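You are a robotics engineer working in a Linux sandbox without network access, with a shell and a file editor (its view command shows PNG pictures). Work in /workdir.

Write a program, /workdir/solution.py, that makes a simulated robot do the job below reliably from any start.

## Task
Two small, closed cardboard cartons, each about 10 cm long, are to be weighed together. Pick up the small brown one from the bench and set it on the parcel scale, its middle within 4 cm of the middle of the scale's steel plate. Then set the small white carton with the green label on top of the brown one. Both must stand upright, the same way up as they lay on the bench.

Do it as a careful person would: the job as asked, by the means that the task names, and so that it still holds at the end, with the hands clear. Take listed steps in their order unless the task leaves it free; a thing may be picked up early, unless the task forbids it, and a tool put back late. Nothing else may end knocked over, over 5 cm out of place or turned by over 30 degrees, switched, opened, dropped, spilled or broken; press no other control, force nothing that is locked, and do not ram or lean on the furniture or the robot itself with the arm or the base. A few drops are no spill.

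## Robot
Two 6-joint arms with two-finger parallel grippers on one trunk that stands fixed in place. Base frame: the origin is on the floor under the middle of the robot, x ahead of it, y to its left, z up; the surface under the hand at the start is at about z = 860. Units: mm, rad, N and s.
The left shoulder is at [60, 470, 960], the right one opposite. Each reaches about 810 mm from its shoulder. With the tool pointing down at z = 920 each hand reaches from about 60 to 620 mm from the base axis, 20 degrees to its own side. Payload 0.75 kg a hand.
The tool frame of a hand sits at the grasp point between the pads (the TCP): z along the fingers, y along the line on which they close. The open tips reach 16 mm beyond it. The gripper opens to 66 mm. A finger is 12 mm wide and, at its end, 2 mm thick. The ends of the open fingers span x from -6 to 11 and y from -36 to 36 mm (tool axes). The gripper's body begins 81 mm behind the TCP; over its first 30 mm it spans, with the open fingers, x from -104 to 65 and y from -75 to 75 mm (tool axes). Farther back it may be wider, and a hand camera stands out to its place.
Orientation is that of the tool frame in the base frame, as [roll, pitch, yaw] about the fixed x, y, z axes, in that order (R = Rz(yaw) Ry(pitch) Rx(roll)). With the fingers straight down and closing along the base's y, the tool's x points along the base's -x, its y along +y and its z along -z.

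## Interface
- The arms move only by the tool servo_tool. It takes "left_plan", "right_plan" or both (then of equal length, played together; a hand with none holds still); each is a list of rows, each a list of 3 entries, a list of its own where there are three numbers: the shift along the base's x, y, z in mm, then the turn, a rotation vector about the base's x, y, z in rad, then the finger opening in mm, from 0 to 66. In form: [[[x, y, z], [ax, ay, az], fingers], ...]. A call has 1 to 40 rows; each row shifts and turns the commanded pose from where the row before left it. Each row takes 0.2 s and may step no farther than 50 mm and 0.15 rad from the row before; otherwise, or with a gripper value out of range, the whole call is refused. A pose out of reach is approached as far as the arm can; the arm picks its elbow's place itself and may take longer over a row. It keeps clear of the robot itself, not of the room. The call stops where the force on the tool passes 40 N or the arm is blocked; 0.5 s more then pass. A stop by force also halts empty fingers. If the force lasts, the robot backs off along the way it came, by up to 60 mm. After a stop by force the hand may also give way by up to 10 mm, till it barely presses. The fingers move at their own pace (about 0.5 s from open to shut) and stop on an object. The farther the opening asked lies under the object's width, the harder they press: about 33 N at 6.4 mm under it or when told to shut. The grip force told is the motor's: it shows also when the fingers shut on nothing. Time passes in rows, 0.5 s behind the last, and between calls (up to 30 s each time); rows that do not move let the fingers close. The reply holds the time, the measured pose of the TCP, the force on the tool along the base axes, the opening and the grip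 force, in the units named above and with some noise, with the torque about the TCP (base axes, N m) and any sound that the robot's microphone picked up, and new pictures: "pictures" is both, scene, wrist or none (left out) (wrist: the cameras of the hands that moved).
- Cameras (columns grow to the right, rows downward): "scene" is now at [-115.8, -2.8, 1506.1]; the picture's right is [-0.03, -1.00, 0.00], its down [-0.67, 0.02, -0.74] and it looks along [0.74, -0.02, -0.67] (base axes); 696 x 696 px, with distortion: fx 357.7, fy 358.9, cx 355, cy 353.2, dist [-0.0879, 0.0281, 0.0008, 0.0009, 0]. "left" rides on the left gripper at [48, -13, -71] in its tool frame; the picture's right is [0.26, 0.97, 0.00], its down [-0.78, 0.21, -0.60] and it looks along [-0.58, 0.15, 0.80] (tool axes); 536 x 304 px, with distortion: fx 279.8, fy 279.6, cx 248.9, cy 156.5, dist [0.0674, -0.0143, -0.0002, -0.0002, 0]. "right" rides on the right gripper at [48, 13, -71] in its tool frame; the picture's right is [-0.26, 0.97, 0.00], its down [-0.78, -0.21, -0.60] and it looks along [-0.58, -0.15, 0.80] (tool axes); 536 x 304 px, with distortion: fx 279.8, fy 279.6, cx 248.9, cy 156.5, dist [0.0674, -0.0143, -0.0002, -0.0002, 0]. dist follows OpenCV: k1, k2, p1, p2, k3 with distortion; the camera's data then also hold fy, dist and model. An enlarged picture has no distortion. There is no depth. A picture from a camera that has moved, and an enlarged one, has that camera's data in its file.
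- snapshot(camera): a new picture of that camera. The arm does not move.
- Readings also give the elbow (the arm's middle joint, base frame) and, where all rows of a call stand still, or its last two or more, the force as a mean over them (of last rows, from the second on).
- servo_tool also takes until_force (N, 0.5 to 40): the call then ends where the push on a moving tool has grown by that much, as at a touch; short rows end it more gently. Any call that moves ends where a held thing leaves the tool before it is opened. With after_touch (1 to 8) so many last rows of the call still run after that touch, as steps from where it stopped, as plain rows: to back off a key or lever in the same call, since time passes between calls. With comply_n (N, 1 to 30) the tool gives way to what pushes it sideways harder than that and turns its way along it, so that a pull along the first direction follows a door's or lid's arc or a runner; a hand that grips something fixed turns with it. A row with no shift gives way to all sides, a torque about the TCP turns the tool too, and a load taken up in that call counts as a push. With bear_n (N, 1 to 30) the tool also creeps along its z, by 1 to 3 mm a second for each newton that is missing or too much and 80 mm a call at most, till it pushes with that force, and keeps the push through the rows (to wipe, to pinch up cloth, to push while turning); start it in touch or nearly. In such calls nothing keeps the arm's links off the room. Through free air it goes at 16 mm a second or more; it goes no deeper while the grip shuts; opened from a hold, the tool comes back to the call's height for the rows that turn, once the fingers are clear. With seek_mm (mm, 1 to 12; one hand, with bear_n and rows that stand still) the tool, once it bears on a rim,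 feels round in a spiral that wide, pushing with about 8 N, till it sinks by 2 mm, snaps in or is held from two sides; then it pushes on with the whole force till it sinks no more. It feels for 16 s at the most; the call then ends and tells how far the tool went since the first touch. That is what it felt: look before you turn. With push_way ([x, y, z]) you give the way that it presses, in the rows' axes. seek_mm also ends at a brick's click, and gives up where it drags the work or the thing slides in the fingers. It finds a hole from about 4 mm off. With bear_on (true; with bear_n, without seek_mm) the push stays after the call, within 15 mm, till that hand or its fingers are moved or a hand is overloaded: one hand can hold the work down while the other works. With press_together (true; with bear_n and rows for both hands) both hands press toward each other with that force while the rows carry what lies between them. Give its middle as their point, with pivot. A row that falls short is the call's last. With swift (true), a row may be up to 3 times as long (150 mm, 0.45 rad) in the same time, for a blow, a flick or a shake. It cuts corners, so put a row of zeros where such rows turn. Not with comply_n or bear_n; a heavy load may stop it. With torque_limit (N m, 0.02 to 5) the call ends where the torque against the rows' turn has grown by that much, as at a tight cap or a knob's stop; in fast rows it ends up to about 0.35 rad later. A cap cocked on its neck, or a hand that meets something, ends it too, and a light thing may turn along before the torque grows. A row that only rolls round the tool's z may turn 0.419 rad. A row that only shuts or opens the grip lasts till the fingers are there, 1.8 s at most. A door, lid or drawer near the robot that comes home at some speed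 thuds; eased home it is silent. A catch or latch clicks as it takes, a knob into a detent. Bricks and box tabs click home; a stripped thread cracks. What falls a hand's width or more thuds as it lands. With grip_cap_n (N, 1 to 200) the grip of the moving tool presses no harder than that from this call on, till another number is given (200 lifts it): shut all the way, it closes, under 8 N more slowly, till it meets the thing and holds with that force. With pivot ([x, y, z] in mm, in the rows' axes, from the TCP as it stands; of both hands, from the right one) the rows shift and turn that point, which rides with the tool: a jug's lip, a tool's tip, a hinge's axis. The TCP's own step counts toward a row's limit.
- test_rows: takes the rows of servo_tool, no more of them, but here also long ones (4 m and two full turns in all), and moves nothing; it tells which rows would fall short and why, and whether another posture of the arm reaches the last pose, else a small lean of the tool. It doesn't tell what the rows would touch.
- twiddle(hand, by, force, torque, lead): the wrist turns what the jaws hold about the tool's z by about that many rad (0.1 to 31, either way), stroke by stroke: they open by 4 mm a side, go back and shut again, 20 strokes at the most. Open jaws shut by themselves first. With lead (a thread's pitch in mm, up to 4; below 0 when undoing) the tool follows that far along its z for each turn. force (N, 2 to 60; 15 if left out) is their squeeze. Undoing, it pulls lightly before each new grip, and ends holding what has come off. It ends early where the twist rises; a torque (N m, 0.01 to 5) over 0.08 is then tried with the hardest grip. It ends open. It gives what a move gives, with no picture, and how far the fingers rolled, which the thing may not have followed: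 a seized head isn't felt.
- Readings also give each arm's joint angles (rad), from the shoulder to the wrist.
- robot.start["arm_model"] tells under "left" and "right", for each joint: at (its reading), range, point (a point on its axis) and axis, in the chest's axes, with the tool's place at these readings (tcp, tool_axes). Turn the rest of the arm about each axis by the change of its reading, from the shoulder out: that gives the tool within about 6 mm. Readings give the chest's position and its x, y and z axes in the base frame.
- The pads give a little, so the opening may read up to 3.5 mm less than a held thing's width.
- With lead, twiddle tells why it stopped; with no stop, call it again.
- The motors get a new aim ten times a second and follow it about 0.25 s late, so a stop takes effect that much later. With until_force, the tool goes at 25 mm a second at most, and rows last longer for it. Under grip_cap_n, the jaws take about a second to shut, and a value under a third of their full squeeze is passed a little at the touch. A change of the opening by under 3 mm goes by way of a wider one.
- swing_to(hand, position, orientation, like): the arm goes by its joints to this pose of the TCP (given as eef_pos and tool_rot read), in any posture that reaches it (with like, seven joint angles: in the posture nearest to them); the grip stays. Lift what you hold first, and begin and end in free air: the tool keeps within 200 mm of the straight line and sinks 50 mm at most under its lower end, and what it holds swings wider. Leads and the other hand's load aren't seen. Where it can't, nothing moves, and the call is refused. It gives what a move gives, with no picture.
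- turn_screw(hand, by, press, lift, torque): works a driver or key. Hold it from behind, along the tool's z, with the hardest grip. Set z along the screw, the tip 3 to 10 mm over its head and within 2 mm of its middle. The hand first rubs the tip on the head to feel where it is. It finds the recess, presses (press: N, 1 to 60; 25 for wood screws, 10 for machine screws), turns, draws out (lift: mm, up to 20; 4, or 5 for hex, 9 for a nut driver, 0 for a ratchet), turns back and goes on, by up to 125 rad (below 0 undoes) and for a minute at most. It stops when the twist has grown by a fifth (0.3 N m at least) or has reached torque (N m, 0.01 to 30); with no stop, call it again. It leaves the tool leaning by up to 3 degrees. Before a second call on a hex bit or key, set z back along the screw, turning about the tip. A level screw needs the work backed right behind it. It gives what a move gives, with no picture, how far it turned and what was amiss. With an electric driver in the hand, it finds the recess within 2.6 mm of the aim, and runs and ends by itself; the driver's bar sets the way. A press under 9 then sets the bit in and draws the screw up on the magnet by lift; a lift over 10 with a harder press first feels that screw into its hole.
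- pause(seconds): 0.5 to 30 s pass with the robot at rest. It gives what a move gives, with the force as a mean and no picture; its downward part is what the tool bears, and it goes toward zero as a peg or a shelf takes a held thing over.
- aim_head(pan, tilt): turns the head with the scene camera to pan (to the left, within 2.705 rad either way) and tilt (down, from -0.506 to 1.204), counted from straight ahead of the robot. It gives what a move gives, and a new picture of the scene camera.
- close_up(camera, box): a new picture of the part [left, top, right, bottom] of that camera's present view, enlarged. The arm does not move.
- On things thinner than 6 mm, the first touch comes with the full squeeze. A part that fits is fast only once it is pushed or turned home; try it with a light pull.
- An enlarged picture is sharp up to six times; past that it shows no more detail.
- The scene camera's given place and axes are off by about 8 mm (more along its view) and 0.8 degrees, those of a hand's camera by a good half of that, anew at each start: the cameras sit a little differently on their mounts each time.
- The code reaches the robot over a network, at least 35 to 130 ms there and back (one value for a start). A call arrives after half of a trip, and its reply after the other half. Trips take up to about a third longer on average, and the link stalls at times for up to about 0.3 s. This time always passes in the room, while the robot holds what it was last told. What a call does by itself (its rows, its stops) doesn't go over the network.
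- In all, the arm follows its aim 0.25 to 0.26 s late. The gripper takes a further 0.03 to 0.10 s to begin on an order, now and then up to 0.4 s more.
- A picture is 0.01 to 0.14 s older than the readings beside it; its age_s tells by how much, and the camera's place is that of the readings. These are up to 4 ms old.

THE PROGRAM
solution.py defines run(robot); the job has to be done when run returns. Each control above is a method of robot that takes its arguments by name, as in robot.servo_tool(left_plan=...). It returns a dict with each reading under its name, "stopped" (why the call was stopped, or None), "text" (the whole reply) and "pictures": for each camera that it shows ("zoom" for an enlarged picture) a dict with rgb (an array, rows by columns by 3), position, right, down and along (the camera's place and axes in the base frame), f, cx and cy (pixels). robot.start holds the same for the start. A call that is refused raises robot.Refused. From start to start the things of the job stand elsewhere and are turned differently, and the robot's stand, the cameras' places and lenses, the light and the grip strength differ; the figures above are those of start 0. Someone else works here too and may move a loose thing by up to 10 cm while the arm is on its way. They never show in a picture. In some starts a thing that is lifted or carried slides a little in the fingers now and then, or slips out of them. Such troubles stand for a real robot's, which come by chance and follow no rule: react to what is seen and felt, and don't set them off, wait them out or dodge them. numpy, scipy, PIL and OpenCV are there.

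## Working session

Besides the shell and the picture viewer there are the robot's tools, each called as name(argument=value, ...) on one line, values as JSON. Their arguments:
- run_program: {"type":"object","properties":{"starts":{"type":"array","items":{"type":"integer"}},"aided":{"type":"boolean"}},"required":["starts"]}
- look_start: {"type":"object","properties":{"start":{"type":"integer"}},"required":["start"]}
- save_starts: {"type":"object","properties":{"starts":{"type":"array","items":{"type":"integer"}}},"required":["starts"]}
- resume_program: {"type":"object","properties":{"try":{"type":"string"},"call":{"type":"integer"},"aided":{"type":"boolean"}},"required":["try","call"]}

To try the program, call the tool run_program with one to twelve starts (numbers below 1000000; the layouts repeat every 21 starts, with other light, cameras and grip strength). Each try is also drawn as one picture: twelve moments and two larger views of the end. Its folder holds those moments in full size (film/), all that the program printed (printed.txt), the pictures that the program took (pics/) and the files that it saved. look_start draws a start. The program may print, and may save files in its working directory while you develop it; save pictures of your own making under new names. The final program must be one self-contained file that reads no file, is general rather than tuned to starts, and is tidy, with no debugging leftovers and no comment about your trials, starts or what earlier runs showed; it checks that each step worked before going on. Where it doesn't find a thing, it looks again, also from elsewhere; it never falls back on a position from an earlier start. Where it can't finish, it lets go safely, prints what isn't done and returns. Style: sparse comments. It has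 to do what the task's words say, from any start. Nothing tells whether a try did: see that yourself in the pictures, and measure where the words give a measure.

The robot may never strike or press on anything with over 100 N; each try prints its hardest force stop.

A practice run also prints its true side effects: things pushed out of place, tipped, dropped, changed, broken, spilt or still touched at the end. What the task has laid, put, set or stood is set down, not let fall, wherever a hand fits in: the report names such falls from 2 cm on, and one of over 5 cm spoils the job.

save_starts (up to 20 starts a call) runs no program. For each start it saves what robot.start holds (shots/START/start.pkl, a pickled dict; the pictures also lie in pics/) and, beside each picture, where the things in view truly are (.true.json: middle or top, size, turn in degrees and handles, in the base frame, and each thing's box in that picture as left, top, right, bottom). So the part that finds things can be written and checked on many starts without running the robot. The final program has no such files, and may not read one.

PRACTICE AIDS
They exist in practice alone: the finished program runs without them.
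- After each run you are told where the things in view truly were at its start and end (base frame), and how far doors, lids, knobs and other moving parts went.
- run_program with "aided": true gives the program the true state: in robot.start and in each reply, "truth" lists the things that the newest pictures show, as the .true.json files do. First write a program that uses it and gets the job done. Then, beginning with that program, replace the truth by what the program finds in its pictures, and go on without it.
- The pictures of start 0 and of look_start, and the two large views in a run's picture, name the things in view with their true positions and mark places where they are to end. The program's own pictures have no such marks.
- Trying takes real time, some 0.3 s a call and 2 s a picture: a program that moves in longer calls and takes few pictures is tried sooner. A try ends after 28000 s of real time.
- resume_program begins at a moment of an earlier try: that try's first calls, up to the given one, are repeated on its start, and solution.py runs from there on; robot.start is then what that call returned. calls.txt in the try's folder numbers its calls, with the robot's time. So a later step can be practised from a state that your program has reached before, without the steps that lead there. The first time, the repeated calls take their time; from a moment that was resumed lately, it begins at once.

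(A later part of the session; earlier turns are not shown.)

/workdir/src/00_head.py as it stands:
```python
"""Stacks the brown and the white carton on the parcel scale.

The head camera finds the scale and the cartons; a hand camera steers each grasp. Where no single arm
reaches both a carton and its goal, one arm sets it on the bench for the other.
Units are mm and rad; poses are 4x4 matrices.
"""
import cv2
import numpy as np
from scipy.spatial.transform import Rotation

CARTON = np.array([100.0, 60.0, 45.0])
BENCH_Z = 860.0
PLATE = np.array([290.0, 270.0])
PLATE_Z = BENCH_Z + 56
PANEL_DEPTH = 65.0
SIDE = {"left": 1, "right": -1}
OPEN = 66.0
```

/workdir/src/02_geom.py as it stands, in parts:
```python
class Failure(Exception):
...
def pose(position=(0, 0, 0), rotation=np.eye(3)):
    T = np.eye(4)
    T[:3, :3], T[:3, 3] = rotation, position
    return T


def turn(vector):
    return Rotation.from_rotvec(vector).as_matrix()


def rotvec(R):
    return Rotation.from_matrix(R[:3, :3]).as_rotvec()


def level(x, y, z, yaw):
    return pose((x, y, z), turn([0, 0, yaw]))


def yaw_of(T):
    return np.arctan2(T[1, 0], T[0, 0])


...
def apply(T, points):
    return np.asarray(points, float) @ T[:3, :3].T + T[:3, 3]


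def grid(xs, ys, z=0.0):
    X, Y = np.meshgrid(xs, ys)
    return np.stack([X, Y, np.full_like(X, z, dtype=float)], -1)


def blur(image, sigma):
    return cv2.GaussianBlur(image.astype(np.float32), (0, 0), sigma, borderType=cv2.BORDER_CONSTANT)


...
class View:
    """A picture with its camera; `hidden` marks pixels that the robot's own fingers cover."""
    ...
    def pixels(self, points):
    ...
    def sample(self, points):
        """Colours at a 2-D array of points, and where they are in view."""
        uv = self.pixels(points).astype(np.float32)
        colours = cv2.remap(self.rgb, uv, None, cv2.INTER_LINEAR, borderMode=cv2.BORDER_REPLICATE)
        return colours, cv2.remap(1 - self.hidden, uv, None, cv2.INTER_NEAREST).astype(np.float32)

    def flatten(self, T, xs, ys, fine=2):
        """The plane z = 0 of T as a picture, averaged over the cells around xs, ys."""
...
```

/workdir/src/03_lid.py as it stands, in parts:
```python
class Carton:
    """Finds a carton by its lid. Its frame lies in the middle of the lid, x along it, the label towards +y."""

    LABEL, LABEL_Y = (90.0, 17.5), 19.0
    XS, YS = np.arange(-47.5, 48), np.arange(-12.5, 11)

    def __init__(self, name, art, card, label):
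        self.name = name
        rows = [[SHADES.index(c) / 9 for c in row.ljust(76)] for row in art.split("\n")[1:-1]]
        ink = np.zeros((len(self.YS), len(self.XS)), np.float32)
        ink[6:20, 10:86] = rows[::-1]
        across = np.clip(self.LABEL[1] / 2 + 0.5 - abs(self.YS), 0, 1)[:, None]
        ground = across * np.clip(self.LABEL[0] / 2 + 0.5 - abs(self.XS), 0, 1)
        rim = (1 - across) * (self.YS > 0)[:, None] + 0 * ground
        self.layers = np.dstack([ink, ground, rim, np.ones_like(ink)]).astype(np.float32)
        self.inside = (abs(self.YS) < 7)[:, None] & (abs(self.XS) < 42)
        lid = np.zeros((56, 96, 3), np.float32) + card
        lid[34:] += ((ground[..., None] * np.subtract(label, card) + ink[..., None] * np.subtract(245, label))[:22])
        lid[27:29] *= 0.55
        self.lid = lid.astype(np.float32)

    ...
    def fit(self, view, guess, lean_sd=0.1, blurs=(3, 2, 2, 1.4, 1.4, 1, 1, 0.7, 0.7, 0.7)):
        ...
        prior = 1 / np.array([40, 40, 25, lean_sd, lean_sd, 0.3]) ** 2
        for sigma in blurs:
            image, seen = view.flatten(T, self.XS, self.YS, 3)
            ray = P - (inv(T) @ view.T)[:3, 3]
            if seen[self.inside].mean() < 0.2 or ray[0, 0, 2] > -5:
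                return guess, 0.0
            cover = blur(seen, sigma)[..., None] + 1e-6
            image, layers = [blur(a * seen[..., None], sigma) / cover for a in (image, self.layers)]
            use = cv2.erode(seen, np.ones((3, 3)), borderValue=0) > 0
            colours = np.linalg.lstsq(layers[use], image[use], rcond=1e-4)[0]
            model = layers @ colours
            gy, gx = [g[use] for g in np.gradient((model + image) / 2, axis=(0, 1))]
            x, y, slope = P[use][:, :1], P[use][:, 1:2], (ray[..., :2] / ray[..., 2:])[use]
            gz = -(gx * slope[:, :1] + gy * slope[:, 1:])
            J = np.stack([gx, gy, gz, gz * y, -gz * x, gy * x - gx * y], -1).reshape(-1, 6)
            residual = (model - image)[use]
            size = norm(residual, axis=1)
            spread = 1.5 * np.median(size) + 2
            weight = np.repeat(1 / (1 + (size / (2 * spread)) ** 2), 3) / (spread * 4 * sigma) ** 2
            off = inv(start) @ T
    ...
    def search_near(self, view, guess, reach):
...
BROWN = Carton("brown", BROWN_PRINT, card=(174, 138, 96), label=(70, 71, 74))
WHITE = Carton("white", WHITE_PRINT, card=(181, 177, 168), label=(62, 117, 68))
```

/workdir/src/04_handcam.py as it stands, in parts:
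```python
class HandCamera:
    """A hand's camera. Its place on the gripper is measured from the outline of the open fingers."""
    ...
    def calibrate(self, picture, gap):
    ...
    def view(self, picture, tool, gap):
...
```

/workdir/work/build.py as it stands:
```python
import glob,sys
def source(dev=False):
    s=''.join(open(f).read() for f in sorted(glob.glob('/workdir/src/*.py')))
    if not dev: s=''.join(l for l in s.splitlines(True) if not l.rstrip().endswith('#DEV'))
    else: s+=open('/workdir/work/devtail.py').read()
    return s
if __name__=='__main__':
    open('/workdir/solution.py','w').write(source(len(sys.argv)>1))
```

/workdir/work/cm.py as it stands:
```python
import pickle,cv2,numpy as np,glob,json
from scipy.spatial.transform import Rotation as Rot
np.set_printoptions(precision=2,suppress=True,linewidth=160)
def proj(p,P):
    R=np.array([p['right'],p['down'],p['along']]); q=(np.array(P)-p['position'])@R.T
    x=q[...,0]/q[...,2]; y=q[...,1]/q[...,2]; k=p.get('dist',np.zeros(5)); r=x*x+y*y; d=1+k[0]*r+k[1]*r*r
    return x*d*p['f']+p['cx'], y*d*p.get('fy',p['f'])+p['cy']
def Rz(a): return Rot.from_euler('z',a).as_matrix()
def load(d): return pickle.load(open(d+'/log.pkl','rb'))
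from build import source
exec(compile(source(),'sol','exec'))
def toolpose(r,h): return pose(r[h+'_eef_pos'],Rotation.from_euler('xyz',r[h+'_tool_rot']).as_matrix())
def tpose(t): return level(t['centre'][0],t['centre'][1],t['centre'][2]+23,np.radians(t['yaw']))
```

```bash
cd /workdir; cp work/print2.py src/01_print.py; python - <<'E'
s=open('src/03_lid.py').read()
s=s.replace("LABEL, LABEL_Y = (90.0, 17.5), 19.0","LABEL, LABEL_Y = (90.0, 16.9), 18.9")
s=s.replace("""            use = cv2.erode(seen, np.ones((3, 3)), borderValue=0) > 0
""","""            use = cv2.erode(seen, np.ones((3, 3)), borderValue=0) > 0
            if sigma < 1.2:
                use &= self.core
""")
s=s.replace("""        lid = np.zeros((56""","""        self.core = (self.YS < 7)[:, None] & (abs(self.XS) < 42)
        lid = np.zeros((56""")
open('src/03_lid.py','w').write(s)
E
cat > src/05_plate.py <<'E'


def plate_candidates(view, centre, reach, yaws):
    """Rectangles of the plate's size that have an edge along each side, best first."""
    cell = 3.0
    span = np.arange(-reach - 180, reach + 180, cell)
    half = (PLATE / 2 / cell).round().astype(int)
    found = []
    for yaw in yaws:
        T = level(centre[0], centre[1], PLATE_Z - 2, yaw)
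        image, seen = view.flatten(T, span, span, 1)
        log = np.log(cv2.GaussianBlur(image, (0, 0), 0.8) + 25)
        log = 3 * log - 2 * log.mean(2, keepdims=True)
        gy, gx = [norm(g, axis=2) * cv2.erode(seen, np.ones((5, 5))) for g in np.gradient(log, axis=(0, 1))]
        ends = cv2.dilate(cv2.blur(np.tanh((gx - gy).clip(0) / 0.07), (1, 2 * half[1] - 8)), np.ones((1, 5)))
        sides = cv2.dilate(cv2.blur(np.tanh((gy - gx).clip(0) / 0.07), (2 * half[0] - 8, 1)), np.ones((5, 1)))
        four = np.array([np.roll(ends, s * half[0], 1) for s in (1, -1)]
                        + [np.roll(sides, s * half[1], 0) for s in (1, -1)])
        inner = cv2.blur(np.tanh((gx + gy) / 0.1), tuple(2 * half - 14))
        score = (four.mean(0) + four.min(0)) / 2 - inner
        score[abs(span) > reach] = score[:, abs(span) > reach] = -1
        i, j = np.unravel_index(cv2.blur(score, (3, 3)).argmax(), score.shape)
        found.append((float(score[i, j]), T @ pose((span[j], span[i], 2))))
    return sorted(found, key=lambda item: -item[0])


def fit_plate(view, T):
    """Draws the plate's outline onto the edges in the picture. Returns the pose and the share found of each side."""
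    along = np.linspace(-0.42, 0.42, 24)
    out = np.repeat([[1, 0, 0], [-1, 0, 0], [0, 1, 0], [0, -1, 0]], len(along), 0)
    rim = (out / 2 + out[:, [1, 0, 2]] * np.tile(along, 4)[:, None]) * np.r_[PLATE, 0]
    rise = 0.0
    for span in (16, 12, 8, 5, 4, 3):
        eye = (inv(T) @ view.T)[:3, 3]
        points = rim - np.outer(((eye - rim) * out).sum(1) > 0, [0, 0, PLATE_RIM])
        s = np.arange(-span - 2, span + 2.1, 0.5)
        colours, seen = view.sample(apply(T, points[:, None] + s[:, None] * out[:, None]))
        log = np.log(cv2.blur(colours, (1, 1)) + 25)
        step = norm(log[:, 8:] - log[:, :-8], axis=2) * seen[:, 4:-4]
        share = (step - 0.7 * step.max(1, keepdims=True)).clip(0) * (abs(s[4:-4] - s[4 + step.argmax(1), None]) < 3)
        miss = share @ s[4:-4] / (share.sum(1) + 1e-9)
        weight = (step.max(1) > 0.07) / (1 + (3 * miss / span) ** 2) ** 2
        ray = points - eye
        J = np.c_[out[:, :2], -(out * ray).sum(1) / ray[:, 2], np.cross(points, out)[:, 2]]
        prior = np.array([1e-3, 1e-3, 4e-3, 1])
        move = np.linalg.solve(J.T @ (J * weight[:, None]) + np.diag(prior),
                               J.T @ (weight * miss) - prior * [0, 0, rise, 0])
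        rise += move[2]
        T = T @ level(*move)
    return T, ((step.max(1) > 0.07) & (abs(miss) < 2)).reshape(4, -1).mean(1)


def face_panel(view, T):
    """Turns the plate's frame so that +y points to the dark panel with the display."""
    def darkness(side):
        strip = grid(np.linspace(-125, 125, 30), side * (PLATE[1] / 2 + np.linspace(35, 55, 5)), -20)
        colours = view.sample(apply(T, strip))[0]
        return -np.median(colours[..., 0])
    return T if darkness(1) > darkness(-1) else T @ level(0, 0, 0, np.pi)
E
sed -i 's/^PANEL_DEPTH = 65.0/PLATE_RIM = 8.0\nPANEL_DEPTH = 65.0/' src/00_head.py
cat > work/t3.py <<'E'
import sys,time; sys.path.insert(0,'work')
from cm import *
from scipy.optimize import least_squares
ims=[]
for i in range(4):
    L=load(f'runs/004_start{i}'); D=dict(L)
    T=[x for x in L[1][1]['truth'] if x['name']=='spares carton']; P=[x for x in L[1][1]['truth'] if 'top' in x][0]
    cu=[r['pictures']['zoom'] for t,r in L if t=='cu']
    obs=[]
    for k,c in enumerate((BROWN,WHITE)):
        G=tpose(T[k]); v=View(cu[k]); F,s=c.search_near(v,G,60)
        print(i,c.name,'scene %.2f'%s,F[:3,3]-G[:3,3],np.degrees(rotvec(F@inv(G))))
    t0=time.time(); v=View(D['park']['pictures']['scene']); c=plate_candidates(v,(480,-50),330,np.radians(np.arange(0,180,3))); print([(round(s,2),T[:2,3].round().tolist(),round(np.degrees(yaw_of(T)))) for s,T in c[:4]],time.time()-t0)
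    v=View(D['cus']['pictures']['zoom']); F,q=fit_plate(v,c[0][1]); F=face_panel(v,F); print('  plate',F[:3,3]-P['top'],np.degrees(yaw_of(F)),P['yaw'],q)
    im=v.rgb[...,::-1].astype('u1').copy()
    for z in(0,-PLATE_RIM): cv2.polylines(im,[(v.pixels(apply(F,[[145,135,z],[-145,135,z],[-145,-135,z],[145,-135,z]]))*16).astype('i4')],True,(0,255,0),1,16,4)
    ims.append(im[130:560])
    cam=HandCamera(1); cam.calibrate(D['park']['pictures']['left'],66)
    for k,c in enumerate((BROWN,WHITE)):
        G=tpose(T[k])
        for j in(2,1,0):
            r=D[f'hov{k}_{j}']; v=cam.view(r['pictures']['left'],toolpose(r,'left'),r['left_finger_gap'])
            F,s=c.search_near(v,G,50)
            tool=toolpose(r,'left'); true=G@inv(F)@tool
            print('    hand %.2f'%s,'tcp err',true[:3,3]-tool[:3,3],'rot err',np.degrees(rotvec(true@inv(tool))))
cv2.imwrite('work/m.png',np.vstack([np.hstack(ims[:2]),np.hstack(ims[2:])]))
E
python work/t3.py
```

```text
0 brown scene 0.99 [ 4.68 -1.89 -7.1 ] [ 0.02 -0.54 -0.28]
0 white scene 0.99 [ 2.83 -4.56 -3.09] [ 0.06 -1.56 -0.45]
[(0.85, [393.0, -203.0], 0), (0.82, [392.0, -205.0], 3), (0.72, [395.0, -202.0], 93), (0.71, [396.0, -203.0], 90)] 3.3704893589019775
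  plate [-0.6  -4.76 -2.88] 1.2544898136248444 -179.0 [1.   1.   0.67 0.54]
    hand 0.99 tcp err [ 6.38  1.23 -0.95] rot err [ 2.88 -3.35 -0.04]
    hand 0.99 tcp err [ 5.37  1.65 -0.03] rot err [ 2.25 -3.71 -0.46]
    hand 0.99 tcp err [ 5.07  1.3  -0.62] rot err [ 2.36 -3.72 -0.79]
    hand 0.99 tcp err [ 0.52 -1.48 -8.68] rot err [ 2.2  -2.04  0.85]
    hand 1.00 tcp err [-0.04 -2.78 -7.13] rot err [ 2.2  -2.41  0.33]
    hand 1.00 tcp err [-0.35 -3.76 -6.34] rot err [ 2.45 -2.25  0.12]
1 brown scene 0.99 [-23.93  -0.96  -0.75] [3.13 1.93 1.59]
1 white scene 0.99 [-26.43   1.67  -7.05] [0.36 2.04 0.23]
[(0.75, [594.0, -161.0], 0), (0.75, [594.0, -161.0], 3), (0.51, [594.0, -162.0], 6), (0.49, [592.0, -158.0], 177)] 3.368542432785034
  plate [ 11.46   0.9  -39.73] 1.1851471780083314 -178.0 [1.   1.   1.   0.71]
    hand 0.99 tcp err [ 0.13  4.96 -2.9 ] rot err [ 2.73  0.71 -6.36]
    hand 0.99 tcp err [ 1.56  4.7  -2.77] rot err [ 2.82  0.67 -6.58]
    hand 0.99 tcp err [ 2.36  5.24 -2.14] rot err [ 2.07  1.62 -6.4 ]
    hand 0.98 tcp err [ 9.23  9.08 -4.07] rot err [ 6.55  1.39 -1.64]
    hand 0.99 tcp err [ 7.7   8.12 -3.32] rot err [ 6.65  1.7  -1.95]
    hand 0.97 tcp err [ 6.45  7.51 -3.22] rot err [ 6.29  2.11 -2.07]
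2 brown scene 0.99 [-19.02   4.66  11.23] [0.1  1.17 0.83]
2 white scene 0.99 [-28.54   4.66  13.71] [-0.03  1.24  0.2 ]
[(0.7, [534.0, -83.0], 90), (0.66, [531.0, -83.0], 0), (0.62, [533.0, -86.0], 93), (0.58, [535.0, -83.0], 87)] 3.4449057579040527
  plate [  6.71   6.2  -14.15] 90.04348541970707 -90.0 [1.   1.   0.12 1.  ]
    hand 1.00 tcp err [-0.58  4.76 -0.74] rot err [0.17 2.41 0.51]
    hand 0.99 tcp err [ 0.83  5.45 -0.31] rot err [-0.6   2.27  0.59]
    hand 0.99 tcp err [ 0.95  5.37 -0.28] rot err [-0.34  2.28  0.64]
    hand 0.99 tcp err [ 4.65 11.73 -6.21] rot err [-0.93  1.69  2.25]
    hand 0.99 tcp err [ 5.2  10.18 -5.28] rot err [-0.91  1.64  2.15]
    hand 0.95 tcp err [ 4.85 10.32 -5.55] rot err [-1.06  1.96  2.37]
3 brown scene 0.99 [-2.25 14.65  9.06] [ 1.79 -0.41  0.49]
3 white scene 0.99 [-4.82 14.09 13.08] [ 2.13 -1.01  0.2 ]
[(0.74, [543.0, -140.0], 90), (0.73, [545.0, -137.0], 87), (0.72, [540.0, -134.0], 0), (0.6, [542.0, -134.0], 177)] 3.341839075088501
  plate [ 7.74 11.96 -4.77] 88.51205775238779 -90.0 [0.88 0.42 0.38 1.  ]
    hand 0.99 tcp err [ 2.93  2.65 -2.31] rot err [ 1.83  1.21 -0.03]
    hand 0.99 tcp err [ 2.79  1.58 -0.31] rot err [1.44 0.53 0.25]
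    hand 0.98 tcp err [ 1.86  2.14 -0.76] rot err [ 0.95 -0.15  0.2 ]
    hand 0.99 tcp err [-1.16 -2.55 -4.86] rot err [0.16 0.08 0.4 ]
    hand 0.99 tcp err [ 0.77 -1.89 -2.4 ] rot err [0.33 0.13 0.51]
    hand 0.99 tcp err [ 1.   -1.92 -2.9 ] rot err [0.42 0.17 0.61]
```

View /workdir/work/m.png

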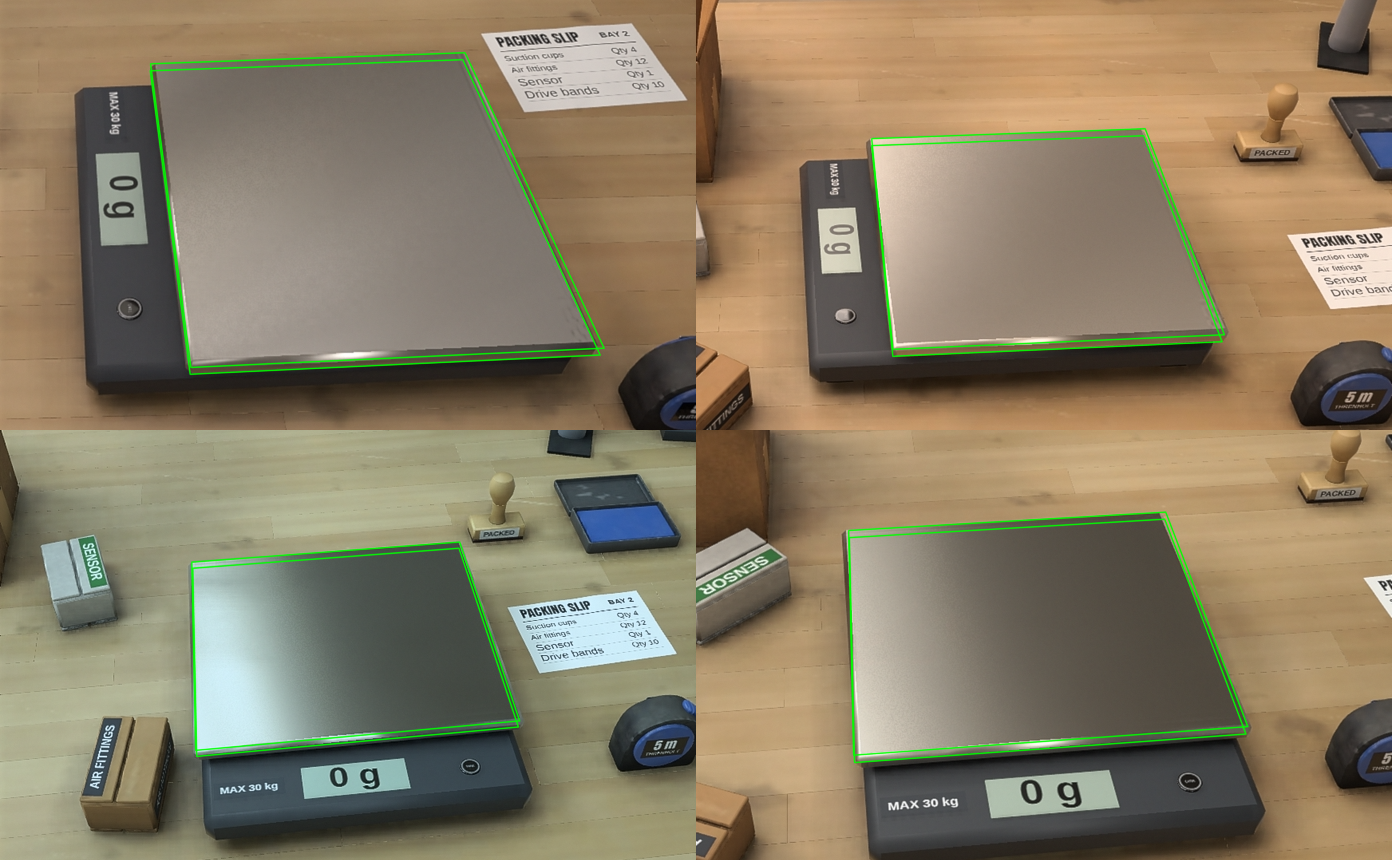

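```bash
cd /workdir
sed -i 's/^PLATE_RIM = 8.0/PLATE_RIM = 10.0/; s/^BENCH_Z = 860.0/LID = CARTON[2] + 1\nBENCH_Z = 860.0/' src/00_head.py
cat > src/06_head.py <<'E'


class Sighting:
    """Something level, as the head camera saw it, and the height at which it must be."""

    def __init__(self, head, T, z, range_sd):
        self.head, self.raw, self.z, self.range_sd = head, inv(head.fix) @ T, z, range_sd
        self.felt = None

    def place(self, fix):
        eye, T = apply(fix, self.head.eye), fix @ self.raw
        ray = T[:3, 3] - eye
        stretch = (self.z - eye[2]) / ray[2]
        return level(*(eye + stretch * ray), yaw_of(T)), (stretch - 1) * norm(ray)

    @property
    def T(self):
        return self.place(self.head.fix)[0]


class Head:
    """The scene camera. Its error is worked out from known heights and from where the hands found things."""

    def __init__(self, robot):
        self.robot = robot
        self.aim(0.0, 0.8)

    def aim(self, pan, tilt):
        self.fix, self.sightings = np.eye(4), []
        self.picture = self.robot.aim_head(pan=pan, tilt=tilt)["pictures"]["scene"]
        self.eye = np.array(self.picture["position"], float)

    def view(self, picture=None):
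        view = View(picture or self.picture)
        view.T = self.fix @ view.T
        return view

    def snapshot(self):
        self.picture = self.robot.snapshot(camera="scene")["pictures"]["scene"]

    def zoom(self, point, radius):
        whole = self.view()
        size = np.array(whole.rgb.shape[1::-1])
        half = int(np.clip(radius * whole.f[0] / norm(point - self.eye), size[0] / 12, size.min() / 2))
        u, v = np.clip(whole.pixels(point), half, size - half).astype(int).tolist()
        reply = self.robot.close_up(camera="scene", box=[u - half, v - half, u + half, v + half])
        return self.view(reply["pictures"]["zoom"])

    def note(self, T, z, range_sd):
        self.sightings.append(Sighting(self, T, z, range_sd))
        return self.sightings[-1]

    def calibrate(self):
        def fix_of(error):
            return pose(self.eye + error[:3], turn(error[3:])) @ pose(-self.eye)

        def residuals(error):
            out = list(error / [9, 8, 9, 0.014, 0.014, 0.014])
            for sighting in self.sightings:
                T, miss = sighting.place(fix_of(error))
                out.append(miss / sighting.range_sd)
                if sighting.felt is not None:
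                    out.extend((T[:2, 3] - sighting.felt) / 6)
            return out

        self.fix = fix_of(least_squares(residuals, np.zeros(6), x_scale=[1, 1, 1, 1e-3, 1e-3, 1e-3],
                                        loss="soft_l1", f_scale=2).x)


class Block:
    """An upright box, given by the pose of its top and its size."""

    def __init__(self, top, size):
        self.half = np.asarray(size) / 2
        self.T = top @ pose((0, 0, -self.half[2]))
        self.top = top[2, 3]

    def corners(self):
        return apply(self.T, self.half * np.array(list(product((-1, 1), repeat=3))))

    def distance(self, points, axes=3):
        q = (abs(apply(inv(self.T), points)) - self.half)[..., :axes]
        return norm(q.clip(0), axis=-1) + q.max(-1).clip(None, 0)


def scale_block(plate):
    return Block(plate @ pose((0, PANEL_DEPTH / 2, 0)), (PLATE[0], PLATE[1] + PANEL_DEPTH, PLATE_Z - BENCH_Z))


class Room:
    """What stands on the bench: known blocks, and columns wherever the picture shows something other than wood."""

    CELL = 10.0
    XS, YS, ZS = np.arange(100, 1000, CELL), np.arange(-700, 800, CELL), np.arange(0, 270, CELL)
    TALL = 14

    def __init__(self, view, blocks, moving):
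        self.blocks = blocks
        floor = grid(self.XS, self.YS, BENCH_Z)
        log = np.log(cv2.medianBlur(view.rgb, 3) + 10)
        middle = view.sample(grid(np.arange(250, 700, 10), np.arange(-400, 500, 10), BENCH_Z))[0]
        log -= np.median(np.log(middle + 10), axis=(0, 1))
        warmth = log[..., 0] - log[..., 2]
        wood = (log.mean(2) > -0.38) & (warmth > -0.33) & (warmth < 0.25)
        known, own = np.zeros((2,) + wood.shape, np.uint8)
        for mask, group in ((known, blocks), (own, [moving])):
            for block in group:
                cv2.fillConvexPoly(mask, cv2.convexHull(view.pixels(block.corners()).round().astype(np.int32)), 1)
        known, own = [cv2.dilate(mask, np.ones((13, 13))) > 0 for mask in (known, own)]
        other = cv2.morphologyEx((~(wood | known | own)).astype(np.uint8), cv2.MORPH_OPEN, np.ones((5, 5)))

        def lookup(mask, z):
            return cv2.remap(mask.astype(np.uint8), view.pixels(floor + [0, 0, z]).astype(np.float32), None,
                             cv2.INTER_NEAREST)

        bare = cv2.morphologyEx(lookup(wood, 0), cv2.MORPH_OPEN, np.ones((5, 5)))
        bench = cv2.fillConvexPoly(np.zeros_like(bare), cv2.convexHull(cv2.findNonZero(bare)), 1)
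        solid = np.cumprod([lookup(other, z) * bench for z in self.ZS], 0).astype(np.uint8)
        self.free = self.CELL * distance_transform_edt(np.pad(bench * (1 - solid[0]), 1))[1:-1, 1:-1]
        tall = cv2.dilate(solid[self.TALL], np.ones((7, 7)))
        self.low = BENCH_Z + cv2.dilate((self.CELL * solid.sum(0) * (1 - tall)).astype(np.float32), np.ones((5, 5)))
        # Flaps of open boxes lean out over the bench.
        solid[self.TALL:] = tall
        solid[-1, 0, 0] = 1
        self.gap = self.CELL * distance_transform_edt(1 - solid)

    def at(self, field, points):
        index = (points[..., ::-1] - [BENCH_Z, self.YS[0], self.XS[0]]) / self.CELL
        index = np.clip(index[..., -field.ndim:].round().astype(int), 0, np.array(field.shape) - 1)
        return field[tuple(np.moveaxis(index, -1, 0))]

    def crowding(self, points):
        """Cost of how near a set of hand points (last but one axis) comes to things."""
        near = np.min([block.distance(points).min(-1) for block in self.blocks], 0)
        near = np.minimum(near, points[..., 2].min(-1) - BENCH_Z + 5)
        return ((14 - near).clip(0) / 7) ** 2 + ((30 - self.at(self.gap, points).min(-1)).clip(0) / 12) ** 2

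    def height(self, points):
        """The height to be cleared at and around these points."""
        height = self.at(self.low, points)
        for block in self.blocks:
            height = np.where(block.distance(points, 2) < 22, np.maximum(height, block.top), height)
        return height
E
cat > src/07_arm.py <<'E'


DOWN = np.diag([-1.0, 1.0, -1.0])
UPPER_ARM, FOREARM, HAND = 305.9, 300.0, 200.0
REACH = 601.0
HAND_POINTS = np.array(
    [(x, s * min(35.5 + 0.42 * (14 - z), 66), z) for z in (16, 0, -15, -30, -45, -60) for s in (1, -1)
     for x in (9 + 0.2 * (14 - z), -1 - 0.36 * (14 - z))]
    + list(product((-35, 35), (-75, -25, 25, 75), (-81, -111)))
    + [(x, y, z) for x, z in ((65, -65), (65, -90), (-70, -88), (-104, -95), (-104, -135)) for y in (-25, 25)]
    + list(product((-35, 35), (-35, 35), (-160, -230))), float)


def hand_points(tools, points=HAND_POINTS):
    return points @ np.swapaxes(tools[..., :3, :3], -1, -2) + tools[..., None, :3, 3]


def shifted(T, shift):
    T = T.copy()
    T[..., :3, 3] += shift
    return T


class Arm:
    """One arm. Poses are true ones as far as known; `skew` is how the hand is turned against its readings."""

    def __init__(self, robot, name):
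        self.robot, self.name, self.side = robot, name, SIDE[name]
        self.shoulder = np.array([60.0, 470.0 * self.side, 960.0])
        self.camera = HandCamera(self.side)
        self.skew = np.eye(3)
        self.drift = np.zeros(3)
        self.opening = OPEN
        self.read(robot.start)
        self.restart()

    def read(self, reply):
        self.reply = reply
        self.reading = pose(reply[self.name + "_eef_pos"],
                            Rotation.from_euler("xyz", reply[self.name + "_tool_rot"]).as_matrix())
        self.gap = reply[self.name + "_finger_gap"]

    def restart(self):
        self.command, self.aim, self.bias = self.reading, self.reading, np.zeros(6)

    @property
    def tool(self):
        return pose(self.reading[:3, 3], self.skew @ self.reading[:3, :3])

    @property
    def holding(self):
        return self.opening == 0 and abs(self.gap - CARTON[1] + 1.5) < 5

    def as_read(self, tools):
        tools = tools.copy()
        tools[..., :3, :3] = self.skew.T @ tools[..., :3, :3]
        return tools

    def wrist(self, tools):
        return tools[..., :3, 3] - HAND * tools[..., :3, 2] - self.shoulder

    def posture(self, tools):
        """Distance from shoulder to wrist, elbow place, wrist bend and wrist spin for these tool poses."""
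        tools = self.as_read(tools)
        wrist = self.wrist(tools)
        span, out = norm(wrist, axis=-1), norm(wrist[..., :2], axis=-1)
        fold = np.arccos(np.clip((span ** 2 - UPPER_ARM ** 2 - FOREARM ** 2) / (2 * UPPER_ARM * FOREARM), -1, 1))
        slope = (np.arctan2(out, wrist[..., 2]) + fold
                 - np.arctan2(FOREARM * np.sin(fold), UPPER_ARM + FOREARM * np.cos(fold)))[..., None]
        forearm = np.concatenate([wrist[..., :2] / out[..., None] * np.sin(slope), np.cos(slope)], -1)
        x, y, z = np.moveaxis((forearm[..., None] * tools[..., :3, :3]).sum(-2), -1, 0)
        return span, self.shoulder + wrist - FOREARM * forearm, np.arccos(z.clip(-1, 1)), np.arctan2(y, -x)

    def strain(self, tools):
        """Cost of holding these tool poses; infinite where the joints don't allow them."""
        span, _, bend, spin = self.posture(tools)
        cost = ((span - 555).clip(0) / 25) ** 2 + ((abs(spin) - 2).clip(0) / 0.6) ** 2 + ((0.7 - bend).clip(0) / 0.3) ** 2
        return np.where((span < REACH) & (span > 200) & (bend > 0.25) & (bend < 2.1) & (abs(spin) < 2.85), cost, np.inf)

    def within_reach(self, tools):
        wrist = self.wrist(self.as_read(tools))
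        out = norm(wrist[..., :2], axis=-1, keepdims=True)
        excess = (out - np.sqrt((REACH + 2) ** 2 - wrist[..., 2:] ** 2)).clip(0)
        return shifted(tools, -wrist * [1, 1, 0] * excess / out)

    def play(self, tools, **options):
        """Sends one row for each pose. Returns whether all of them ran."""
        rows = []
        for T in tools:
            self.aim = self.as_read(self.within_reach(T))
            command = pose(self.aim[:3, 3] + self.bias[:3], turn(self.bias[3:]) @ self.aim[:3, :3])
            shift, spin = command[:3, 3] - self.command[:3, 3], rotvec(command @ inv(self.command))
            n = int(max(norm(shift) / 48, norm(spin) / 0.14)) + 1
            rows += [[(shift / n).tolist(), (spin / n).tolist(), self.opening]] * n
            self.command = command
        for first in range(0, len(rows), 40):
            self.read(self.robot.servo_tool(**{self.name + "_plan": rows[first:first + 40]}, **options))
            trace(self, "play")  #DEV
            if self.reply["stopped"]:
                print(f"The {self.name} arm stopped: {self.reply['stopped']}")
                self.restart()
                return False
        return True

    def lag(self):
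        return np.r_[self.aim[:3, 3] - self.reading[:3, 3], rotvec(self.aim @ inv(self.reading))]

    def correct(self, gain=0.9, except_along=np.zeros(3)):
        """Feeds what the soft joints fell short back into the command."""
        lag = self.lag()
        lag[:3] -= except_along * (lag[:3] @ except_along)
        limit = np.array([16, 16, 20, 0.06, 0.06, 0.06])
        self.bias = np.clip(self.bias + gain * lag, -limit, limit)

    def settle(self, target, tolerance=(3, 3, 3), tries=6):
        """Corrects until the hand is within the tolerance, given in tool axes."""
        for _ in range(tries):
            if (abs(self.lag()[:3] @ target[:3, :3]) < tolerance).all() and norm(self.lag()[3:]) < 0.03:
                break
            self.correct()
            if not self.play([target]):
                return False
        return True

    def glide(self, target, step=12.0):
        """Straight to the target in one call."""
        start = pose(self.aim[:3, 3], self.skew @ self.aim[:3, :3])
        shift, spin = target[:3, 3] - start[:3, 3], rotvec(target @ inv(start))
        n = int(max(norm(shift) / step, norm(spin) / 0.05)) + 1
        return self.play([pose(start[:3, 3] + s * shift, turn(s * spin) @ start[:3, :3])
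                          for s in np.arange(1, n + 1) / n])

    def creep(self, target, step, blocked=np.inf):
        """Straight to the target in steps, correcting sideways after each. Gives up when it lags by `blocked`."""
        shift = target[:3, 3] - self.aim[:3, 3]
        way = shift / (norm(shift) + 1e-9)
        n = int(norm(shift) / step) + 1
        for left in range(n - 1, -1, -1):
            if not self.glide(shifted(target, -shift * left / n)) or self.lag()[:3] @ way > blocked:
                return False
            if left:
                self.correct(0.9, way)
        return True

    def grip(self, opening):
        self.opening = opening
        self.read(self.robot.servo_tool(**{self.name + "_plan": [[[0, 0, 0], [0, 0, 0], opening]] * 4}))

    def polar(self, T):
        wrist = self.wrist(T)
        azimuth = np.arctan2(wrist[1], wrist[0])
        angles = Rotation.from_matrix(turn([0, 0, -azimuth]) @ T[:3, :3] @ DOWN).as_euler("ZYX")
        return np.r_[azimuth, norm(wrist[:2]), wrist[2], angles]

    def sweep(self, start, end, bow):
        """Tool poses from start to end round the shoulder, drawn in by `bow` half-way."""
        s = np.linspace(0, 1, 160)
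        q = self.polar(start) + np.outer(s, self.polar(end) - self.polar(start))
        q[:, 1] = np.maximum(q[:, 1] - bow * np.sin(np.pi * s), min(q[0, 1], q[-1, 1], 260))
        tools = np.tile(np.eye(4), (len(s), 1, 1))
        tools[:, :3, :3] = Rotation.from_euler("ZYX", q[:, 3:] + q[:, :1] * [1, 0, 0]).as_matrix() @ DOWN
        wrist = np.c_[q[:, 1] * np.cos(q[:, 0]), q[:, 1] * np.sin(q[:, 0]), q[:, 2]]
        return shifted(tools, self.shoulder + wrist + HAND * tools[:, :3, 2])

    def route(self, end, room, load=None):
        """A way to the end pose that rises over low things and passes tall ones."""
        start = pose(self.aim[:3, 3], self.skew @ self.aim[:3, :3])
        if room is None:
            return self.sweep(start, end, 0)
        points = HAND_POINTS if load is None else np.vstack([HAND_POINTS, load])
        margin = 30 if load is None else CARRY_HEIGHT
        routes = []
        for bow in (0, 50, 100, 160):
            tools = self.sweep(start, end, bow)
            cloud = hand_points(tools, points)
            lift = (room.height(cloud) + margin - cloud[..., 2]).max(1).clip(0)
            run = np.r_[0, np.cumsum(norm(np.diff(cloud[..., :2], axis=0), axis=2).max(1))]
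            lift = (lift - 1.2 * (abs(run - run[:, None]) - 12).clip(0)).max(1)
            tools = self.within_reach(shifted(tools, np.outer(lift, [0, 0, 1])))
            gap = room.at(room.gap, hand_points(tools, points)).min(1)
            rise, fall = [self.within_reach(shifted(np.tile(T, (20, 1, 1)), np.outer(np.linspace(0, up, 20), [0, 0, 1])))
                          for T, up in ((start, lift[0]), (end, lift[-1]))]
            routes.append((((45 - gap).clip(0) ** 2).mean() + bow / 5 + lift.mean() / 2,
                           np.concatenate([rise, tools, fall[::-1]])))
        return min(routes, key=lambda item: item[0])[1]

    def travel(self, end, room, load=None, **options):
        tools = self.route(end, room, load)
        speed, spin = (42, 0.13) if load is None else (26, 0.09)
        turns = Rotation.from_matrix(tools[1:, :3, :3] @ np.swapaxes(tools[:-1, :3, :3], 1, 2)).magnitude()
        time = np.r_[0, np.cumsum(np.maximum(norm(np.diff(tools[:, :3, 3], axis=0), axis=1) / speed, turns / spin))]
        s = np.linspace(0, np.pi, int(time[-1] * np.pi / 2) + 3)[1:]
        self.bias *= 0 if load is None else 0.5
        return self.play(tools[np.searchsorted(time, time[-1] * (1 - np.cos(s)) / 2).clip(0, len(tools) - 1)], **options)

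    def park(self, room):
        home = pose((230, 520 * self.side, 1080), self.skew @ DOWN)
        if norm(self.reading[:3, 3] - home[:3, 3]) < 25:
            return
        for _ in range(3):
            if self.travel(home, room):
                return
            self.glide(shifted(self.tool, (0, 0, 40)))
        raise Failure(f"the {self.name} arm is blocked")

    def look(self):
        self.read(self.robot.snapshot(camera=self.name))
        return self.camera.view(self.reply["pictures"][self.name], self.tool, self.gap)

    def sight(self, carton, expected, reach):
        """Finds a level carton in the hand's picture and learns the hand's skew from it."""
        view = self.look()
        T, match = carton.fit(view, expected, 0.025) if reach < 40 else (None, 0)
        if match < 0.9:
            T, match = carton.search_near(view, expected, reach)
        error = expected[:3, :3] @ T[:3, :3].T
        trace(self, "sight", match=match, T=T, expected=expected)  #DEV
        if match < 0.8 or norm(rotvec(error @ self.skew)) > 0.25:
            return None
        self.skew = error @ self.skew
        return pose(self.reading[:3, 3] + error @ (T[:3, 3] - self.reading[:3, 3]), expected[:3, :3])
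E
cat > src/08_plan.py <<'E'


def grasp_pose(tilt, shift, depth, lean=0.0):
    """The tool in the frame of a lid, fingers closing across it and tilted towards its +x."""
    return pose((shift, 0, -depth), turn([lean, 0, 0]) @ turn([0, -tilt, 0]) @ DOWN)


def grasp_cost(tilt, shift, depth, lean=0.0):
    steep = (tilt / (0.6 if tilt > 0 else 0.45)) ** 2
    return steep + steep ** 2 / 2 + (shift / 15) ** 2 + (GRASP_DEPTH - depth) / 5 + (lean / 0.05) ** 2


GRASPS = list(product(np.radians(np.arange(-35, 58, 5)), (-24, -12, 0, 12, 24), (GRASP_DEPTH, 10), (0, -0.12, 0.12)))
GRASP_POSES = np.array([grasp_pose(*g) for g in GRASPS])
GRASP_COSTS = np.array([grasp_cost(*g) for g in GRASPS])
PLAIN = np.array([g[1:] == (0, GRASP_DEPTH, 0) for g in GRASPS])
HALF_TURN = level(0, 0, 0, np.pi)
Move = namedtuple("Move", "cost arm pick grasp place final")


def costs(arm, room, lids, grasps, headroom=(30,)):
    """Cost of each grasp (last axis) on each lid pose, including the room needed to come from above."""
    tools = np.asarray(lids)[..., None, :, :] @ grasps
    cost = arm.strain(tools)
    for up in headroom:
        span = arm.posture(shifted(tools, (0, 0, up)))[0]
        cost += np.where(span < REACH + 12, ((span - 575).clip(0) / 20) ** 2, np.inf)
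    fit = np.isfinite(cost)
    cloud = hand_points(tools[fit])
    cost[fit] += room.crowding(cloud) + ((30 - room.at(room.gap, cloud + [0, 0, 50]).min(-1)).clip(0) / 15) ** 2
    return cost


def plan(arms, room, lid, goals, headroom, shunned):
    """The next move: straight to one of the goal poses, or to a spot from where the other arm gets it there."""
    picks = [lid, lid @ HALF_TURN]
    pick, finish, moves = {}, {}, []
    for arm in arms:
        pick[arm] = costs(arm, room, picks, GRASP_POSES) + GRASP_COSTS
        for other, tool in shunned:
            if other is arm:
                alike = (np.array(picks)[:, None] @ GRASP_POSES)[..., :3, :] - tool[:3]
                pick[arm] += 3 * np.exp(-(norm(alike * [4, 4, 4, 0.05], axis=(2, 3))) ** 2)
        finish[arm] = costs(arm, room, goals, GRASP_POSES, headroom)
        total = pick[arm].min(0) + finish[arm].min(0)
        g = total.argmin()
        moves.append(Move(total[g], arm, picks[pick[arm][:, g].argmin()], GRASPS[g],
                          goals[finish[arm][:, g].argmin()], True))
    spots = grid(np.arange(230, 620, 30), np.arange(-270, 330, 30), BENCH_Z + LID).reshape(-1, 3)
    spots = spots[np.min([block.distance(spots, 2) for block in room.blocks], 0) > 45]
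    relays = np.array([[level(*spot, yaw) for yaw in np.arange(24) * np.pi / 12] for spot in spots])
    foot = hand_points(relays, grid((-50, 0, 50), (-30, 30)).reshape(-1, 3))
    space = np.min([block.distance(foot, 2) for block in room.blocks] + [room.at(room.free, foot) - 10], 0).min(-1)
    cramped = np.where(space > 18, ((55 - space).clip(0) / 20) ** 2, np.inf)
    relays, cramped = relays[np.isfinite(cramped).any(1)], cramped[np.isfinite(cramped).any(1)]
    for first, second in product(arms, arms):
        if len(relays) == 0 or min(move.cost for move in moves) < RELAY_COST + pick[first].min():
            continue
        best = np.argsort(pick[first].min(0))[:5]
        put = costs(first, room, relays, GRASP_POSES[best]) + pick[first].min(0)[best]
        onward = (finish[second].min(0) + GRASP_COSTS)
        usable = np.flatnonzero(PLAIN)[np.argsort(onward[PLAIN])[:8]]
        take = (costs(second, room, relays, GRASP_POSES[usable]) + onward[usable]).min(-1)
        way = sum(norm(relays[..., :3, 3] - T[:3, 3], axis=-1) for T in (lid, goals[0]))
        total = put.min(-1) + np.minimum(take, np.roll(take, 12, 1)) + cramped + way / 400 + RELAY_COST
        i, j = np.unravel_index(total.argmin(), total.shape)
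        g = best[put[i, j].argmin()]
        moves.append(Move(total[i, j], first, picks[pick[first][:, g].argmin()], GRASPS[g], relays[i, j], False))
    move = min(moves, key=lambda move: move.cost)
    return move if np.isfinite(move.cost) else None
E
python - <<'E'
s=open('src/00_head.py').read()
s=s.replace('''import cv2
import numpy as np
''','''from collections import namedtuple
from itertools import product

import cv2
import numpy as np
from scipy.ndimage import distance_transform_edt
from scipy.optimize import least_squares
''').replace('OPEN = 66.0\n','OPEN = 66.0\nGRASP_DEPTH = 17.0\nCARRY_HEIGHT = 24.0\nRELAY_COST = 2.5\n')
open('src/00_head.py','w').write(s)
E
cat > work/t4.py <<'E'
import sys,time; sys.path.insert(0,'work')
from cm import *
class FR: pass
def mk(i):
    r=FR(); r.start=pickle.load(open(f'shots/{i}/start.pkl','rb')); return r
ims=[]
for i in range(4):
    D=dict(load(f'runs/004_start{i}')); T=[tpose(x) for x in D['park']['truth'] if x['name']=='spares carton']
    v=View(D['park']['pictures']['scene']); c=plate_candidates(v,(480,-50),330,np.radians(np.arange(0,180,6)))[0][1]; c=face_panel(v,fit_plate(v,c)[0])
    T=[cc.search_near(View(r['pictures']['zoom']),t,60)[0] for cc,t,r in zip((BROWN,WHITE),T,[r for t,r in load(f'runs/004_start{i}') if t=='cu'])]
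    t0=time.time(); room=Room(v,[scale_block(c),Block(T[0],CARTON)],Block(T[1],CARTON)); print(time.time()-t0)
    a=np.dstack([np.clip(room.free*2,0,255),np.clip((room.low-860)*2,0,255),255*(room.gap[16]==0)]).astype('u1')
    b=v.sample(grid(room.XS,room.YS,860))[0][...,::-1].astype('u1')
    ims.append(cv2.resize(np.vstack([np.rot90(x).transpose(0,1,2)[:,::-1] for x in(b,a)]),None,fx=2.5,fy=2.5,interpolation=0))
cv2.imwrite('work/m.png',np.hstack(ims))
E
python work/t4.py
```

```text
0.2792532444000244
0.19996356964111328
0.1830272674560547
0.18392086029052734
```

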